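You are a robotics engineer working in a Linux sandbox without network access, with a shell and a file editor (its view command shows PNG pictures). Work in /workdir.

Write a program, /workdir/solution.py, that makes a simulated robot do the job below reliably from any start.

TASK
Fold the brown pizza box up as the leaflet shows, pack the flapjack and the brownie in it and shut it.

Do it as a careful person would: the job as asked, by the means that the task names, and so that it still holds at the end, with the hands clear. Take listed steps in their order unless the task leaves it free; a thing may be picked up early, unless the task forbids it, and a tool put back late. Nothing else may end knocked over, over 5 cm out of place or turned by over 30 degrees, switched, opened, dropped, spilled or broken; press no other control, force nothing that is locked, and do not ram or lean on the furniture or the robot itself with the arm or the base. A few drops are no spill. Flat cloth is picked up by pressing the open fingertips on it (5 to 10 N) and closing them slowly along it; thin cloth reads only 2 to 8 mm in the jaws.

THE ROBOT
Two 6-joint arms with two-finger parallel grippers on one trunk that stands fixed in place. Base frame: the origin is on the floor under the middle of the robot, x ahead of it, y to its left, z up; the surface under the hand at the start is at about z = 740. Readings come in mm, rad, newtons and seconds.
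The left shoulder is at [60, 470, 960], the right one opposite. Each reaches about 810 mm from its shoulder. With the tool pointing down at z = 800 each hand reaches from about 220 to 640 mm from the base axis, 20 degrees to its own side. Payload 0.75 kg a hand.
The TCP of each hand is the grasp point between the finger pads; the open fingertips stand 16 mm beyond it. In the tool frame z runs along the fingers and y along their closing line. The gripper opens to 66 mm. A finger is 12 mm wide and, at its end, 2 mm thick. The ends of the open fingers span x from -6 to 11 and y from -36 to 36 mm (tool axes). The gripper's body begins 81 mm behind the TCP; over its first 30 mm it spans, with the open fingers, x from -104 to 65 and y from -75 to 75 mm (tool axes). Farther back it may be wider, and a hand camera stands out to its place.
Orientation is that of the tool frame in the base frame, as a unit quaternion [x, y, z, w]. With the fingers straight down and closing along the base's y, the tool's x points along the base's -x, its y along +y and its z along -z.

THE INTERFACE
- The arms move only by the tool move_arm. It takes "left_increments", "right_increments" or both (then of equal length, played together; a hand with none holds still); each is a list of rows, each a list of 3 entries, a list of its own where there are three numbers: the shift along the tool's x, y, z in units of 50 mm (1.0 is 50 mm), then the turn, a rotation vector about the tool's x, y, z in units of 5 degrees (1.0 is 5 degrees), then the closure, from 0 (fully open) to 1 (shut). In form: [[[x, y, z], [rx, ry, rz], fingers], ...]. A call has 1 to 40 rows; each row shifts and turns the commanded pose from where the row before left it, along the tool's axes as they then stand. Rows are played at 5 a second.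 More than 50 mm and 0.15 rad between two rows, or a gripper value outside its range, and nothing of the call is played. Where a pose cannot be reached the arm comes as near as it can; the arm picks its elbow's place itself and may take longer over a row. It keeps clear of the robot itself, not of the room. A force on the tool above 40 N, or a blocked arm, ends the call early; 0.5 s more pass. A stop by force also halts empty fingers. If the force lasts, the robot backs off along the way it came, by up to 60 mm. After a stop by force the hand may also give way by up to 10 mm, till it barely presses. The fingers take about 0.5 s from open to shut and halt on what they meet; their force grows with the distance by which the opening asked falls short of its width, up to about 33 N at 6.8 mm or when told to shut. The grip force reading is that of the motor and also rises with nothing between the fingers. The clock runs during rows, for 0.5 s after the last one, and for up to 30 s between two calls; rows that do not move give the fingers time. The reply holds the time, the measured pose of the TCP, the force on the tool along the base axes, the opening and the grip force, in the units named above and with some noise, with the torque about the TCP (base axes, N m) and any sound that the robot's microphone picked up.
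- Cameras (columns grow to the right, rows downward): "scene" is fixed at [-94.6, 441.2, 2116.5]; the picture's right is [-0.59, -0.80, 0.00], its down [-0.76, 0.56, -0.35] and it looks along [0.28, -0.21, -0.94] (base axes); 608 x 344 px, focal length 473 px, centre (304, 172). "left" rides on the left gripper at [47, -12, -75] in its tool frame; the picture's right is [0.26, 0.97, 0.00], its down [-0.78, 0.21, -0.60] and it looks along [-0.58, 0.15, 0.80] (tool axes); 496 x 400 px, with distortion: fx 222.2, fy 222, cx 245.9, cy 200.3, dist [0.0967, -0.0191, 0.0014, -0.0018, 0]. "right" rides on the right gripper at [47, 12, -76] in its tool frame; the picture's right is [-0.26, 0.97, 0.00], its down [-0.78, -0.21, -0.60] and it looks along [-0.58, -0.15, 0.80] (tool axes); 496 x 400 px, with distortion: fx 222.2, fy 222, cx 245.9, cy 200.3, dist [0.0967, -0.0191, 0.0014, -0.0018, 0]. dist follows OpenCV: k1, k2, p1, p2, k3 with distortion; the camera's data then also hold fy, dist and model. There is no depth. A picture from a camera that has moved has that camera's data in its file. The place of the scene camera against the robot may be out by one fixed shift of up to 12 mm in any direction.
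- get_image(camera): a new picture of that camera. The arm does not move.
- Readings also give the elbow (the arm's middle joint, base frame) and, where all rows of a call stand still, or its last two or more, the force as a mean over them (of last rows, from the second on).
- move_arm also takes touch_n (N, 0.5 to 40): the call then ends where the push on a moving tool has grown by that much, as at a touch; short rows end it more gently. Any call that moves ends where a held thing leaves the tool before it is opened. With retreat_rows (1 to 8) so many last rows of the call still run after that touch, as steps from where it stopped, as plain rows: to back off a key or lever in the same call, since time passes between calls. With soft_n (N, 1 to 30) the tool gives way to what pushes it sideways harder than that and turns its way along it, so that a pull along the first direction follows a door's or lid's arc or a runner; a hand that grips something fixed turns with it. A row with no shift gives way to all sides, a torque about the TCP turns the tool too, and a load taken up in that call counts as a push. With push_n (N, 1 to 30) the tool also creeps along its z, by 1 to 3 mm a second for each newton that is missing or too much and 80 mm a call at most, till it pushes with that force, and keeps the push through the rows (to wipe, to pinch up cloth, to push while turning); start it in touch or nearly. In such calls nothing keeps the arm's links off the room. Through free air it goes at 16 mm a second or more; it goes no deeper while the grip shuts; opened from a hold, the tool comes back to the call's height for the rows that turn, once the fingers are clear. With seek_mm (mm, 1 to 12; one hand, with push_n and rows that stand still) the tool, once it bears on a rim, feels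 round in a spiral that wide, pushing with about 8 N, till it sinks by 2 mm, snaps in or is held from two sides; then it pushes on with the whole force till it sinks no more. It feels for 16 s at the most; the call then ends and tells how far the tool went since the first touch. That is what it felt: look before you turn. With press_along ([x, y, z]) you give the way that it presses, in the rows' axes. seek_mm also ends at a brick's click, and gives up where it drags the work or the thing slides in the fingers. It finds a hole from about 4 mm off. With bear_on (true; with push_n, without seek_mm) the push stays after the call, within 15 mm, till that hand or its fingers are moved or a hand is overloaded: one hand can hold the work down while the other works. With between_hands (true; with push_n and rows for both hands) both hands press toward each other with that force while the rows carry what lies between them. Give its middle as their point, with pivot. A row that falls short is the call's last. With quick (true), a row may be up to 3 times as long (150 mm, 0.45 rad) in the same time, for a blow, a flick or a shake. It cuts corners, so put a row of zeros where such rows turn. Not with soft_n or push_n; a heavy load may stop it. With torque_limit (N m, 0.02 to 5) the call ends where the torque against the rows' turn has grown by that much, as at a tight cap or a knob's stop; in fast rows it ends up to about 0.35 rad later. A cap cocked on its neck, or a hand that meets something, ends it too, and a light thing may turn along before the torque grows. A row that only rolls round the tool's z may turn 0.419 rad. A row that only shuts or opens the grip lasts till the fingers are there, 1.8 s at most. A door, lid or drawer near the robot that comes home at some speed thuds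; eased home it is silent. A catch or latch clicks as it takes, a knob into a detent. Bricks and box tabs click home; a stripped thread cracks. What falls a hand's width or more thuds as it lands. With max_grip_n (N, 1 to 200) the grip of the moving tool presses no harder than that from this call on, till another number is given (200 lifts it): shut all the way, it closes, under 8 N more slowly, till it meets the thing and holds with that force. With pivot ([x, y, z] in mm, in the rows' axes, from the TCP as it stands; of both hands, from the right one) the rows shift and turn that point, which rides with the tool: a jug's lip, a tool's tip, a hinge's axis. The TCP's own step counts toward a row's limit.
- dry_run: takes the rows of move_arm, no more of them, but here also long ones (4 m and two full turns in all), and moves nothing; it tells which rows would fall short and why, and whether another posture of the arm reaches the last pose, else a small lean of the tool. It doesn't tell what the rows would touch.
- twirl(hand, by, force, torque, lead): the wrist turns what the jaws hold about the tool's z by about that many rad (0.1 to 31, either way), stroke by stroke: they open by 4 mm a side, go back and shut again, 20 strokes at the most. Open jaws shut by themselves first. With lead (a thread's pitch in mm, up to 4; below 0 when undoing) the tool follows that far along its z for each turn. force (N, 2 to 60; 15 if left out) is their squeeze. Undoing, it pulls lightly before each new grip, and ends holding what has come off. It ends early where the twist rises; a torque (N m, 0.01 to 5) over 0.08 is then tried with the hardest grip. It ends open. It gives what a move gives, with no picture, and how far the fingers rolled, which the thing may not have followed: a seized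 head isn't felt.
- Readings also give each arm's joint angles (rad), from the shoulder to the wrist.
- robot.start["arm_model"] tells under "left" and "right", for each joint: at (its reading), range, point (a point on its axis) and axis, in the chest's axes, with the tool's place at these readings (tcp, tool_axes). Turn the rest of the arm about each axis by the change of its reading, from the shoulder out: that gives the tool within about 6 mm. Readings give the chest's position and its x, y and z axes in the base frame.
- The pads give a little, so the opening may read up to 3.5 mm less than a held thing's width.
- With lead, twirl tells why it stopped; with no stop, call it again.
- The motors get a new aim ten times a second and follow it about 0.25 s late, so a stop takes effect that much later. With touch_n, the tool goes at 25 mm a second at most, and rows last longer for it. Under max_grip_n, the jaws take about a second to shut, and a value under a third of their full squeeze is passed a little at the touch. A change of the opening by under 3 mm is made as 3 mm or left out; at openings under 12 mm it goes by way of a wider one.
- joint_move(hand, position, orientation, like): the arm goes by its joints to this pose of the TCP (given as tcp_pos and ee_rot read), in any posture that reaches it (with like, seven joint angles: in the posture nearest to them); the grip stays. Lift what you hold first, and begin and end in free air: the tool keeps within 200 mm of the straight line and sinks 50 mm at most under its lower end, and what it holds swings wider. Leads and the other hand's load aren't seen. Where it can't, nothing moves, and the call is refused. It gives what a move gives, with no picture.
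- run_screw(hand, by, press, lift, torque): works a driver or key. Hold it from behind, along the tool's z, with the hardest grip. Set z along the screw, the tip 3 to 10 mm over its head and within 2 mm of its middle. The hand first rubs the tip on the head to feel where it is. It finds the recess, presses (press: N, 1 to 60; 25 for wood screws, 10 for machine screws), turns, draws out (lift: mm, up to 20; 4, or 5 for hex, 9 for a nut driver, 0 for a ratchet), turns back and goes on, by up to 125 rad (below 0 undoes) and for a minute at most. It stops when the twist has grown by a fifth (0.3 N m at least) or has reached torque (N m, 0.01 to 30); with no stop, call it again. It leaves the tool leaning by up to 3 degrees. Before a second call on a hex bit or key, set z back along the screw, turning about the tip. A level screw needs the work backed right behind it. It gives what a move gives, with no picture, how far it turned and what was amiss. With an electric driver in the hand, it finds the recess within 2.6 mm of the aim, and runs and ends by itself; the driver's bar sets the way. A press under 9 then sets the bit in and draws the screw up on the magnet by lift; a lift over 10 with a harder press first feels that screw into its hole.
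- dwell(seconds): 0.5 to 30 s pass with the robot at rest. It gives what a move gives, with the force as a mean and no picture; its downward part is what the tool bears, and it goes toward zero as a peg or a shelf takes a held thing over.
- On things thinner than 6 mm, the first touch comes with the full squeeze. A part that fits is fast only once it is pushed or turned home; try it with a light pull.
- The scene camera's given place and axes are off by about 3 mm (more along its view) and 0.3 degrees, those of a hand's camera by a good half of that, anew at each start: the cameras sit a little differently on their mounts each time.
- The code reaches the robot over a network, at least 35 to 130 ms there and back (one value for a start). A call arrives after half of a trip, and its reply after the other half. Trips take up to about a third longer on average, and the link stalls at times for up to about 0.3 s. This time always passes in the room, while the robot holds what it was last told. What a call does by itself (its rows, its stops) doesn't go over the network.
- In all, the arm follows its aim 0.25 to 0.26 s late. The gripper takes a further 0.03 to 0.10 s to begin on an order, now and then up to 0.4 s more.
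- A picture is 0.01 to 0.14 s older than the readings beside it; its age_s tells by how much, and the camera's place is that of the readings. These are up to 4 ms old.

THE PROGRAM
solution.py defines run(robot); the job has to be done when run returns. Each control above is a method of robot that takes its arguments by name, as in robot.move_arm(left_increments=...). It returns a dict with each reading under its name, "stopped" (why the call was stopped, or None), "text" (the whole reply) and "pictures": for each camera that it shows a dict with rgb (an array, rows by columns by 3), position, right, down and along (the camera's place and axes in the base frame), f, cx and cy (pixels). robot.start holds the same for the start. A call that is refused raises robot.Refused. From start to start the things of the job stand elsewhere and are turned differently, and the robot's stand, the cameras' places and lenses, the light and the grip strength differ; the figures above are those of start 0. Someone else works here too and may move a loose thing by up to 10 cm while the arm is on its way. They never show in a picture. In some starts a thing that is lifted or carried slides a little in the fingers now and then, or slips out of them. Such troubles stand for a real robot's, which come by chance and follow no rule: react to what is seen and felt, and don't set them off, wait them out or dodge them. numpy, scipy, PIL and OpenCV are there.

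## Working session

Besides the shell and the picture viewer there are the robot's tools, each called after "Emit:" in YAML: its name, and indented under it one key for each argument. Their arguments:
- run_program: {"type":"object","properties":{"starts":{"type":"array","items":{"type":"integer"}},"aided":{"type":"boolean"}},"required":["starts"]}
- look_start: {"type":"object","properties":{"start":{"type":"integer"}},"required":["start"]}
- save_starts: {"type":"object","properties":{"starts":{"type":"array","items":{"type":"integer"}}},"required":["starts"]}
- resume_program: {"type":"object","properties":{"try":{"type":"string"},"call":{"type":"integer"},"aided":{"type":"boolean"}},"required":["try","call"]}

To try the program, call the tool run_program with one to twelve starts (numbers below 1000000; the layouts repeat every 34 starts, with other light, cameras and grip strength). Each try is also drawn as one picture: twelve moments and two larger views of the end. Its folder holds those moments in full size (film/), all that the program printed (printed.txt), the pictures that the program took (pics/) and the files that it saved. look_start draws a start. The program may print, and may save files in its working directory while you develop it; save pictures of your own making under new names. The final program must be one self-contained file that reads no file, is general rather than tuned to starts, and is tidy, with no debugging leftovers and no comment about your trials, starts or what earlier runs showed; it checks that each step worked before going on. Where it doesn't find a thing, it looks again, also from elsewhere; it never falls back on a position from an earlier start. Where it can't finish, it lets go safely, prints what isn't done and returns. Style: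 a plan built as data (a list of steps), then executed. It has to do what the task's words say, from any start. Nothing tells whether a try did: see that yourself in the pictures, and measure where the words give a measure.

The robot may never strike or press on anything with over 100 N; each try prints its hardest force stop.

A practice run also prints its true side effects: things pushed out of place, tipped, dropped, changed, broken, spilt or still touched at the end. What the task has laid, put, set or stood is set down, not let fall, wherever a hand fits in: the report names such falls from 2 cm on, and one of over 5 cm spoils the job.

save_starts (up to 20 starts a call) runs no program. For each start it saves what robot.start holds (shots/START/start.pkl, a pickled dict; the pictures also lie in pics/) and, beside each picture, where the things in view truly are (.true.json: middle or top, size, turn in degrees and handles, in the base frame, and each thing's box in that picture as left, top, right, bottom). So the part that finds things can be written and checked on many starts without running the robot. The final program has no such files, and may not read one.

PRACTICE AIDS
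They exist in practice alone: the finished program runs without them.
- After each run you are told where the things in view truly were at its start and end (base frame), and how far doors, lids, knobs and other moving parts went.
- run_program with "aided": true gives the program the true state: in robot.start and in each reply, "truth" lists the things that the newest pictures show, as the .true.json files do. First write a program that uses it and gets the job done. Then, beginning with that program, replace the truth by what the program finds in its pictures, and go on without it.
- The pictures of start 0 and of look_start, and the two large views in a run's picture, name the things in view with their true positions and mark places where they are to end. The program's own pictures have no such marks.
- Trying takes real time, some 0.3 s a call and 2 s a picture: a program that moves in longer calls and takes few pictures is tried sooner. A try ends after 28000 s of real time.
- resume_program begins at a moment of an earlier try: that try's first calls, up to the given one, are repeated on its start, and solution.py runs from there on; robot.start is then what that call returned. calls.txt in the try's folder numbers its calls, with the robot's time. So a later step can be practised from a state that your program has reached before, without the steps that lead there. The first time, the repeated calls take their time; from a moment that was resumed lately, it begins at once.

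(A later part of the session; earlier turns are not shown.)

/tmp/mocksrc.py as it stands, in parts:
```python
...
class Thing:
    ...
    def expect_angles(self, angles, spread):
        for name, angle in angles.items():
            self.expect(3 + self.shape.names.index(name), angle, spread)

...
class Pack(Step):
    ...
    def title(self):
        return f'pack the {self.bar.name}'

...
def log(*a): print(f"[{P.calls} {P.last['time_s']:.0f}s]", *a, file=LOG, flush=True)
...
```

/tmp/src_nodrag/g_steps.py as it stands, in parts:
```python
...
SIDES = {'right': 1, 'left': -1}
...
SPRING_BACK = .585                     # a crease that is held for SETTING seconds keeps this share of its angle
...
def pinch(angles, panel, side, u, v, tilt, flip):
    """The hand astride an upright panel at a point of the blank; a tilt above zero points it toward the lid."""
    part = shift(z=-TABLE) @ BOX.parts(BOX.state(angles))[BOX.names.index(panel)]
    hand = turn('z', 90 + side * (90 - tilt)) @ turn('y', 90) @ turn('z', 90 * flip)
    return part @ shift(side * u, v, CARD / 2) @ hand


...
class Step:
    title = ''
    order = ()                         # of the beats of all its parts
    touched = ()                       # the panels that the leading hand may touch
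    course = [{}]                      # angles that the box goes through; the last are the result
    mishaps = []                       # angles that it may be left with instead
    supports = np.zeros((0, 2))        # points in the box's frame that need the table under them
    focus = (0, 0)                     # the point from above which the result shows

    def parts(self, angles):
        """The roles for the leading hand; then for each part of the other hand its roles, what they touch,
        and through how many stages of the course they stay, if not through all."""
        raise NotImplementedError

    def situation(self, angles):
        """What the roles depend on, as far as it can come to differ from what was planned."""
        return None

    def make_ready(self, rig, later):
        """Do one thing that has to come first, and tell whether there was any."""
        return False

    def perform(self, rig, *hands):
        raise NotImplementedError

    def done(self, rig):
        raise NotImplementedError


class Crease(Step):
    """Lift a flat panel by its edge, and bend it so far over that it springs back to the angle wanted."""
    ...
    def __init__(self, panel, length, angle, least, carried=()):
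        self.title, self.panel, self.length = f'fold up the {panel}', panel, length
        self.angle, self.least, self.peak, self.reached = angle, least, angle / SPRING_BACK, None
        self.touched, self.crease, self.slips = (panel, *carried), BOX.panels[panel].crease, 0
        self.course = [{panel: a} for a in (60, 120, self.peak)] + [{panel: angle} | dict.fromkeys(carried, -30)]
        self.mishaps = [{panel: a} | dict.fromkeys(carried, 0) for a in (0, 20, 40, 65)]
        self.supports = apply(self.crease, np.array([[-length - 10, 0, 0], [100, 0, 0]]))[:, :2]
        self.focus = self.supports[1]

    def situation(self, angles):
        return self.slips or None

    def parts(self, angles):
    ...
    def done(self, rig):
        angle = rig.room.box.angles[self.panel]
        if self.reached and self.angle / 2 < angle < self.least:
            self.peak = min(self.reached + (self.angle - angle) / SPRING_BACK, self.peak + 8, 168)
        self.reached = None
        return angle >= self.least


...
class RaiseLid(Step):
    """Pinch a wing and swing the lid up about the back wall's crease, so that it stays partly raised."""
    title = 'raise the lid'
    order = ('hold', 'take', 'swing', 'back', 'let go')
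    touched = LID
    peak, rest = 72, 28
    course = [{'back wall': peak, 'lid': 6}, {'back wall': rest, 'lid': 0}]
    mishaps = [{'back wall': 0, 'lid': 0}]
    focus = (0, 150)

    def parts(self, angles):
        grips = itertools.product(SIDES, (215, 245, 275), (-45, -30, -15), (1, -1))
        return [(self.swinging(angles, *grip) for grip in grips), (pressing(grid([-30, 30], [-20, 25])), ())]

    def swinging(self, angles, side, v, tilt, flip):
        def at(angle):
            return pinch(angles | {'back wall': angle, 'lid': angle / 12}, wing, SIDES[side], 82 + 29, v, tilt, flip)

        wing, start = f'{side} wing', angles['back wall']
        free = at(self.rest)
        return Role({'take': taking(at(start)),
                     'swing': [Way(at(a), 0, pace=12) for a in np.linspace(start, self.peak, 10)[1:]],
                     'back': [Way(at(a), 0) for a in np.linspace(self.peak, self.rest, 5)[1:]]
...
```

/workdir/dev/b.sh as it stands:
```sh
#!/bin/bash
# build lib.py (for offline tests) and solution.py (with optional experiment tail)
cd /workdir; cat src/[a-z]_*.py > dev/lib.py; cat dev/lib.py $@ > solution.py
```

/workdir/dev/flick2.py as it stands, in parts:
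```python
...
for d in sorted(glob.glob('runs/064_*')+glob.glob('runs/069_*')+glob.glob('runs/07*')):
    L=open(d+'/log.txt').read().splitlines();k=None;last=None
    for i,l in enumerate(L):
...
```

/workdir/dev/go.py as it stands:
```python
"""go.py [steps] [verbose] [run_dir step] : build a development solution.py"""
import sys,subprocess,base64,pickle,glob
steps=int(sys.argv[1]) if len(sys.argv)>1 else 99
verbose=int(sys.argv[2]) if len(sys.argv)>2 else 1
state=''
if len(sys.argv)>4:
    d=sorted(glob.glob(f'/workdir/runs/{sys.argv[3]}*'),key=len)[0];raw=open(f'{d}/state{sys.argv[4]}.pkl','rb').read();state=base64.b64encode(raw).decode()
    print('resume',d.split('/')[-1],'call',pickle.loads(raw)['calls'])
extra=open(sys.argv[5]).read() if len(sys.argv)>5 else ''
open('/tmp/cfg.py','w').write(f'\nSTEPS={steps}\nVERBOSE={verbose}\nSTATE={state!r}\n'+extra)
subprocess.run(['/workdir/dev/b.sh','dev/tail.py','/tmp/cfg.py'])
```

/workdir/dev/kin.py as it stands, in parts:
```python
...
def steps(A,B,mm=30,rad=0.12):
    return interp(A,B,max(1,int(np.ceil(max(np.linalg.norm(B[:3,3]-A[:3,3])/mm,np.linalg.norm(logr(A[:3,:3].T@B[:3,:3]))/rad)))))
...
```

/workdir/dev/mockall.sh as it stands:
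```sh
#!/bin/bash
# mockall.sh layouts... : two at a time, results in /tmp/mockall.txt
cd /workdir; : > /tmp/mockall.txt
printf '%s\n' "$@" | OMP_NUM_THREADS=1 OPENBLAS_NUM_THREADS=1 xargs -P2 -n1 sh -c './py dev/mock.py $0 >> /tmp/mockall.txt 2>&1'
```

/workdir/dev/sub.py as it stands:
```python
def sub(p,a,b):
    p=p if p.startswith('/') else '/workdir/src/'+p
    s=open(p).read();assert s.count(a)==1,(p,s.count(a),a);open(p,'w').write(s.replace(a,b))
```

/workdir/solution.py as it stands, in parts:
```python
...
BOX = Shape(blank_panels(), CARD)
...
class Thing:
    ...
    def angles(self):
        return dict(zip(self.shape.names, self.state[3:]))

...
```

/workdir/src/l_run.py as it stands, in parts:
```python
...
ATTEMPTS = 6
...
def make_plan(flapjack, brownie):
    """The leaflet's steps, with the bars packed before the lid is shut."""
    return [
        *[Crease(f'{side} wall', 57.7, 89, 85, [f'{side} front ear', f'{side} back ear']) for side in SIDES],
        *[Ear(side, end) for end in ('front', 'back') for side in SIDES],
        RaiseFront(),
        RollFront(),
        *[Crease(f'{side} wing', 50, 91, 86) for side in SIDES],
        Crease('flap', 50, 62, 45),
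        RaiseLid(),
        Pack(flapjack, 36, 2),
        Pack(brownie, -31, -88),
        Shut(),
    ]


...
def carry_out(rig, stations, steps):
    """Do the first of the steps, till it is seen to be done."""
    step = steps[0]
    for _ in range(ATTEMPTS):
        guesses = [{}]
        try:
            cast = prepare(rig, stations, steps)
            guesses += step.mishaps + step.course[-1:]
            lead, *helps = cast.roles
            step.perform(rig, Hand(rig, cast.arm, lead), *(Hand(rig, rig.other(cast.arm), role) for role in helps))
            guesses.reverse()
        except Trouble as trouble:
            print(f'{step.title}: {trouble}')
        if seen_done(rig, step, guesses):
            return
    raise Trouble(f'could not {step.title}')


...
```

```bash
cd /workdir; cat src/h_plan.py
```

```text
# ---------------------------------------------------------------- where the box has to lie

SPACING = np.array([20, 30, 8.])       # of the places that are weighed: x, y, yaw
SWING = np.array([1, 1, 4.])           # mm that a change of x, y and yaw counts as
LEAST_SPARE = 2.0
BAR_GAP = 20.0                         # a bar that comes nearer than this to the work is in its way
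DRAG_TURN = .06                        # degrees that the flat blank can be turned for each mm that it is dragged


def box_room(room, course, places, supports=np.zeros((0, 2))):
    """How much room the box has at each of the places, while it goes through these angles."""
    poses = on_table(*places.T)
    spare = room.support(apply(poses, with_column(grid([-66, 66], [-70, 130]), 0))).min(1)
    spare = np.minimum(spare, room.support(apply(poses, with_column(supports, 0))).min(1, initial=np.inf))
    balls = thinned(np.vstack([BOX.balls(BOX.state(angles)) for angles in course]) - [0, 0, TABLE, 0], 16)
    for some in batches(np.flatnonzero(spare > 0), 500):
        world = placed(poses[some], balls)
        spare[some] = np.minimum(spare[some], room.clearance(world, low=balls[:, 2] < 25).min(1))
    return spare


def bar_gap(bar_poses, floor, box_poses):
    """The gap between a bar and some balls that lie in the box's frame, as seen from above."""
    points = apply(inv(box_poses) @ bar_poses, with_column(BAR.border[0], 0))
    return cKDTree(floor[:, :2]).query(points[..., :2])[0].min(-1)


def crowding(bars, floor, places, gap=BAR_GAP):
    """For each bar and each place of the box, whether the bar is in the way of those balls."""
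    gaps = np.array([bar_gap(bar.pose, floor, on_table(*places.T)) for bar in bars])
    return gaps.reshape(len(bars), len(places)) < gap


def in_the_way(bar, floor, places, least=BAR_GAP - 6):
    """Whether those balls come too near the bar at one place of the box, or on its way along several."""
    gaps = bar_gap(bar.pose, floor, on_table(*places.T))
    return gaps.min() < min(least, gaps[0] - 3 if len(places) > 1 else np.inf)


def move_costs(ends, starts, flat):
    """What it costs to move the box to each of the ends from each of the starts. Very short moves miss their aim."""
    far = cdist(ends * SWING, starts * SWING)
    most_turn = SPACING[2] / 2 + DRAG_TURN * cdist(ends[:, :2], starts[:, :2]) if flat else np.inf
    return np.where(abs(ends[:, 2:] - starts[:, 2]) < most_turn, 3 + far / 150 + 3 * (far < 12), np.inf)


class Stations:
    """Weighs the places on the table for each step, and picks a row of them that takes few moves of the box."""

    def __init__(self, rig):
        self.rig, self.known = rig, {}
        axes = [np.arange(240, 750, SPACING[0]), np.arange(-360, 421, SPACING[1]),
                rig.room.box.state[2] + np.arange(-88, 89, SPACING[2])]
        self.places, self.shape = grid(*axes), tuple(map(len, axes))

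    def spare(self, casting, step, angles, places):
        room = box_room(self.rig.room, [angles | change for change in step.course], places, step.supports)
        return np.array([min(free, casting.best(place).spare) if free > 0 else 0 for place, free in zip(places, room)])

    def weighed(self, step, angles, now=False):
        """The places that are free before the step, in numbered regions, what each has to spare for the step,
        and the floor that the step needs."""
        key = step, step.situation(angles) if now else None, *(len(arm.balks) for arm in self.rig.arms)
            casting, free = Casting(self.rig, step, angles, now), box_room(self.rig.room, [angles], self.places) > 3
            regions = ndimage.label(free.reshape(self.shape), np.ones((3, 3, 3)))[0].ravel()
            spare = np.zeros(len(free))
            spare[free] = self.spare(casting, step, angles, self.places[free])
            self.known[key] = regions, spare, casting.floor

    def choose(self, steps, moves):
        """A place for each of the steps. The more moves the first has had, the less another is worth."""
        here, angles, bars = self.rig.room.box.state[:3], self.rig.room.box.angles, list(self.rig.room.bars)
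        places = np.vstack([self.places, here])
        reached, total, crowded, history = np.array([len(self.places)]), np.zeros(1), np.zeros((len(bars), 1), bool), []
        for step in steps:
            regions, spare, floor = self.weighed(step, angles, not history)
            regions = np.r_[regions, regions[self.nearest_free(regions, here)]]
            staying = reached[-1] == len(self.places)
            spare = np.r_[spare, self.spare(Casting(self.rig, step, angles, not history), step, angles, here[None])
                          if staying else 0]
            able = np.flatnonzero(spare >= LEAST_SPARE)
            crowds = crowding(bars, floor, places[able], BAR_GAP + 10 * (able < len(self.places)))
            before, least = np.zeros(len(able), int), np.zeros(len(able))
            for some in batches(np.arange(len(able)), 100):
                moving = move_costs(places[able[some]], places[reached], not standing_walls(angles))
                moving[regions[able[some], None] != regions[reached]] = np.inf
                moving[able[some] == len(self.places)] = np.inf
                moving += 0 if history else .5 + 2 * moves
                parking = np.einsum('b,bn,bm->nm', [bar.parking for bar in bars], crowds[:, some], ~crowded)
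                costs = total + np.where(able[some, None] == reached, 0, moving) + parking
                before[some], least[some] = costs.argmin(1), costs.min(1)
            if not np.isfinite(least).any():
                raise Trouble(f'no place on the table to {step.title}')
            history.append((able, before))
            crowded = crowded[:, before] | crowds
            reached, total = able, least + np.maximum(16 - spare[able], 0) ** 2 / 20
            angles = angles | step.course[-1]
        k, row = total.argmin(), []
        for able, before in reversed(history):
            row.insert(0, places[able[k]])
            k = before[k]
        return row

    def needs(self, steps, row):
        """In turn, the floor that each move of the box and each step needs, and the box's places meanwhile."""
        place, angles, needs = self.rig.room.box.state[:3], self.rig.room.box.angles, []
        for step, station in zip(steps, row):
            if not np.allclose(place, station):
                needs.append((floor_balls([angles]), self.path(step, angles, place, station)))
            needs.append((self.weighed(step, angles)[2], station[None]))
            place, angles = station, angles | step.course[-1]
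        return needs

    def nearest_free(self, regions, place):
        return np.where(regions > 0, norm((self.places - place) * SWING, axis=1), np.inf).argmin()

    def path(self, step, angles, start, end):
        """Places that lead from one place to another, in straight stretches, and round the bars if that can be."""
        room, floor = self.rig.room, floor_balls([angles])
        free = self.places[self.weighed(step, angles)[0] > 0]
        hindrance = 1 + 8 * crowding(room.bars, floor, free).sum(0)
        a, b = cKDTree(free / SPACING).query_pairs(1.8, output_type='ndarray').T
        lengths = norm((free[a] - free[b]) * SWING, axis=1) * (hindrance[a] + hindrance[b])
        k, last = (norm((free - place) * SWING, axis=1).argmin() for place in (start, end))
        toward, corners = dijkstra(coo_matrix((lengths, (a, b)), (len(free),) * 2), False, last, True)[1], []
        while k >= 0:
            corners.append(free[k])
            k = toward[k]
        corners, path = corners + [end], [start]
        crowded = crowding(room.bars, floor, np.array(corners[2:] + [end]), BAR_GAP - 6).any(1)
        avoided = list(itertools.compress(room.bars, ~crowded))
        while corners:
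            for k in reversed(range(len(corners))):
                line = np.linspace(path[-1], corners[k], int(norm((corners[k] - path[-1]) * SWING) / 15) + 2)
                spare = box_room(room, [angles], line)
                if spare.min() > min(3, spare[0] - 1) and not any(in_the_way(bar, floor, line) for bar in avoided):
                    break
            path, corners = path + list(line[1:]), corners[k + 1:]
```

```bash
cd /workdir && cat > /tmp/e.py <<'E'
from sub import sub
g='g_steps.py'
sub(g,"""    focus = (0, 0)                     # the point from above which the result shows
""","""    focus = (0, 0)                     # the point from above which the result shows
    relies_on = ()                     # earlier steps that are done again first, if they have come undone
""")
sub(g,"""        self.touched, self.crease, self.slips = (panel, *carried), BOX.panels[panel].crease, 0
""","""        self.touched, self.crease, self.slips, self.bends = (panel, *carried), BOX.panels[panel].crease, 0, 0
""")
sub(g,"""        return self.slips or None
""","""        return (self.slips, self.bends) if self.slips or self.bends else None
""")
sub(g,"""        angle = rig.room.box.angles[self.panel]
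        if self.reached and self.angle / 2 < angle < self.least:
            self.peak = min(self.reached + (self.angle - angle) / SPRING_BACK, self.peak + 8, 168)
        self.reached = None
        return angle >= self.least
""","""        \"\"\"A fold that falls short is bent farther next time, and a degree less is asked of it.\"\"\"
        angle, least = rig.room.box.angles[self.panel], self.least - self.bends
        if self.reached and self.angle / 2 < angle < least:
            self.peak = min(self.reached + (max(self.angle, least + 3) - angle) / SPRING_BACK, self.peak + 8, 168)
        self.reached, self.bends = None, self.bends + bool(self.reached)
        return angle >= least
""")
sub(g,"""    focus = (0, 150)

    def parts(self, angles):
        grips = itertools.product(SIDES, (215""","""    focus = (0, 150)

    def __init__(self, wings):
        self.relies_on = wings         # one that leans outward would come down on the wall

    def parts(self, angles):
        grips = itertools.product(SIDES, (215""")
sub(g,"""            return pinch(angles | {'back wall': angle, 'lid': angle / 12}, wing, SIDES[side], 82 + 29, v, tilt, flip)

        wing, start = f'{side} wing', angles['back wall']
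""","""            return pinch(held | {'back wall': angle, 'lid': angle / 12}, wing, SIDES[side], 82 + 29, v, tilt, flip)

        wing, start = f'{side} wing', angles['back wall']
        held = angles | {wing: angles[wing] + 5}       # bent inward it springs back, bent outward it stays so
""")
l='l_run.py'
sub(l,"""    return [
        *[Crease(f'{side} wall'""","""    wings = [Crease(f'{side} wing', 50, 91, 90) for side in SIDES]
    return [
        *[Crease(f'{side} wall'""")
sub(l,"""        *[Crease(f'{side} wing', 50, 91, 86) for side in SIDES],
""","""        *wings,
""")
sub(l,"RaiseLid(),","RaiseLid(wings),")
sub(l,"""    step = steps[0]
    for _ in range(ATTEMPTS):
""","""    step = steps[0]
    for earlier in step.relies_on:
        if not earlier.done(rig):
            with suppress(Trouble):
                carry_out(rig, stations, [earlier] + steps)
    for _ in range(ATTEMPTS):
""")
E
./py /tmp/e.py; dev/b.sh; awk 'length>120' solution.py; cat dev/mock.py | head -90; cat dev/mock_extra.py | head -30
```

```text
"""mock.py layout... : run solution.py (development build) on an ideal kinematic robot"""
import sys,os,runpy,time,pickle,util,numpy as np
os.makedirs('/tmp/mock',exist_ok=True)
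src=open(os.environ.get('SRC','/workdir/solution.py')).read()
for i in map(int,sys.argv[1:]):
    os.makedirs(f'/tmp/mock/{i}',exist_ok=True);os.chdir(f'/tmp/mock/{i}')
    G={'__name__':'sol'};import types;m=types.ModuleType('sol');sys.modules['sol']=m;G=m.__dict__
    tail=src.index('# ======================================================== development only')
    exec(src[:tail],G)
    class Mock:
        start=util.start(i%34);t=0;soft=False;rows=0
        def reply(s):
            r={'stopped':None,'text':'heard: click' if s.click else '','time_s':s.t}
            for a in s.rig.arms:
                p=a.forward(a.goal)@G['inv'](G['TIP'])
                r.update({a.name+'_tcp_pos':p[:3,3],a.name+'_ee_rot':G['Rotation'].from_matrix(p[:3,:3]).as_quat(),a.name+'_grip_width':max(a.gap,51 if s.soft else 1.8) if a.gap==0 else a.gap,a.name+'_wrist_force':[0,0,0],a.name+'_grasp_force':0})
            return r
        click=False
        def move_arm(s,max_grip_n=None,**kw):
            if max_grip_n: s.soft=max_grip_n<10
            n={len(v) for k,v in kw.items() if 'incr' in k};assert len(n)==1;n=n.pop();assert 1<=n<=40
            for k,v in kw.items():
                if 'incr' in k:
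                    for sh,ro,g in v: assert np.linalg.norm(sh)<=1 and np.linalg.norm(ro)*5<=8.59 and 0<=g<=1
            s.t+=n/5+.5;return s.reply()
        def dwell(s,seconds): s.t+=seconds;return s.reply()
        def get_image(s,camera): return {'pictures':{camera:s.start['pictures'][camera]}}
    M=Mock()
    def survey(rig,_):
        M.rig=rig;l,b,bars=pickle.load(open('/workdir/dev/rooms.pkl','rb'))[i%34]
        for a in sorted(rig.arms,key=lambda a:-a.tip[2,3]): rig.go_home(a)
        rig.room.leaflet=l;rig.room.box=G['Thing'](G['BOX'],b);rig.room.bars=[G['Bar'](n) for n in G['TINTS']];[rig.room.put(b,p) for b,p in zip(rig.room.bars,bars)]
    rnd=np.random.default_rng(i)
    def inspect(rig,guesses,focus=(0,0),*a,**k):
        box=rig.room.box;rig.look_over(G['apply'](box.pose,np.array([[*focus,0]]))[0])
        box.expect_angles(guesses[0],1)
        if guesses==[{}]: box.expect_place(box.state[:3]+rnd.normal(size=3)*[3,3,1],1,1)
    G['survey']=survey;G['inspect']=inspect;G['Rig'].confirm=lambda *a,**k:None
    if os.path.exists('/workdir/dev/mock_extra.py'): exec(open('/workdir/dev/mock_extra.py').read(),G)
    exec(src[tail:],G);G['VERBOSE']=0
    t=time.time();G['run'](M);G['LOG'].close()
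    L=open('log.txt').read()
    print(i,'FAIL' if 'FAILED' in L else 'done',f'mem {__import__("resource").getrusage(0).ru_maxrss//1000} cpu {time.time()-t:.0f} robot {M.t:.0f}s calls {G["P"].calls}',*(f'{k} {L.count("  "+k+" ")}' for k in('slide','park','nudge','TROUBLE')),flush=True)
    for l in [l for l in L.splitlines() if 'TROUBLE' in l][:1]: print('    ',l[:150])
    if 'Error' in L: print('    ',L[L.index('FAILED'):][-300:])
def seek_bar(rig,bar): bar.lost=False
def find_bar(views,room,bar): bar.lost=False
```

```bash
cd /workdir && cat > /tmp/x4.py <<'E'

_carry_out = carry_out
def carry_out(rig, stations, steps):
    if isinstance(steps[0], RaiseLid):
        rig.room.box.expect_angles({'right wing': 87, 'left wing': 87}, 1); log('INJECT wings')
    if steps[0].title.endswith('wing') and steps[0].bends: log('REDO', steps[0].title)
    _carry_out(rig, stations, steps)
E
sed -i 's/^extra=open(sys.argv\[5\]).read() if len(sys.argv)>5 else .*/import os;extra=open(sys.argv[5]).read() if len(sys.argv)>5 else open(os.environ["EXTRA"]).read() if "EXTRA" in os.environ else ""/' dev/go.py; EXTRA=/tmp/x4.py python3 dev/go.py 99 1; cp solution.py /tmp/mocksrc.py; dev/b.sh; SRC=/tmp/mocksrc.py dev/mockall.sh $(seq 0 33); cat /tmp/mockall.txt | cut -c1-160
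```

```text
Still running in the background as job /tmp/bash_jobs.1000/acf534c63bfa (pid 23211).
```

```bash
cat /tmp/mockall.txt | cut -c1-160
```

```text
1 done mem 154 cpu 101 robot 1184s calls 428 slide 8 park 1 nudge 2 TROUBLE 0
0 done mem 158 cpu 117 robot 1256s calls 456 slide 8 park 4 nudge 0 TROUBLE 0
3 done mem 166 cpu 165 robot 1136s calls 416 slide 7 park 1 nudge 1 TROUBLE 0
2 done mem 165 cpu 182 robot 1128s calls 414 slide 6 park 2 nudge 0 TROUBLE 0
4 done mem 154 cpu 103 robot 1316s calls 470 slide 11 park 3 nudge 0 TROUBLE 0
5 done mem 165 cpu 164 robot 1252s calls 454 slide 9 park 3 nudge 0 TROUBLE 0
6 done mem 159 cpu 125 robot 1156s calls 417 slide 7 park 1 nudge 0 TROUBLE 0
7 done mem 155 cpu 99 robot 1287s calls 450 slide 10 park 2 nudge 0 TROUBLE 0
8 done mem 154 cpu 101 robot 1329s calls 462 slide 10 park 3 nudge 1 TROUBLE 0
9 done mem 156 cpu 143 robot 1351s calls 486 slide 13 park 3 nudge 0 TROUBLE 0
10 done mem 154 cpu 91 robot 1295s calls 459 slide 9 park 3 nudge 0 TROUBLE 0
11 done mem 155 cpu 102 robot 1300s calls 465 slide 10 park 3 nudge 1 TROUBLE 0
12 done mem 155 cpu 103 robot 1167s calls 431 slide 9 park 1 nudge 0 TROUBLE 0
13 done mem 153 cpu 93 robot 1295s calls 460 slide 10 park 2 nudge 2 TROUBLE 0
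14 done mem 159 cpu 104 robot 1225s calls 445 slide 7 park 4 nudge 0 TROUBLE 0
15 done mem 153 cpu 94 robot 1349s calls 460 slide 9 park 3 nudge 1 TROUBLE 0
16 done mem 163 cpu 153 robot 1215s calls 444 slide 8 park 3 nudge 0 TROUBLE 0
17 done mem 168 cpu 153 robot 1235s calls 438 slide 8 park 2 nudge 1 TROUBLE 0
18 done mem 158 cpu 112 robot 1210s calls 437 slide 6 park 4 nudge 0 TROUBLE 0
```

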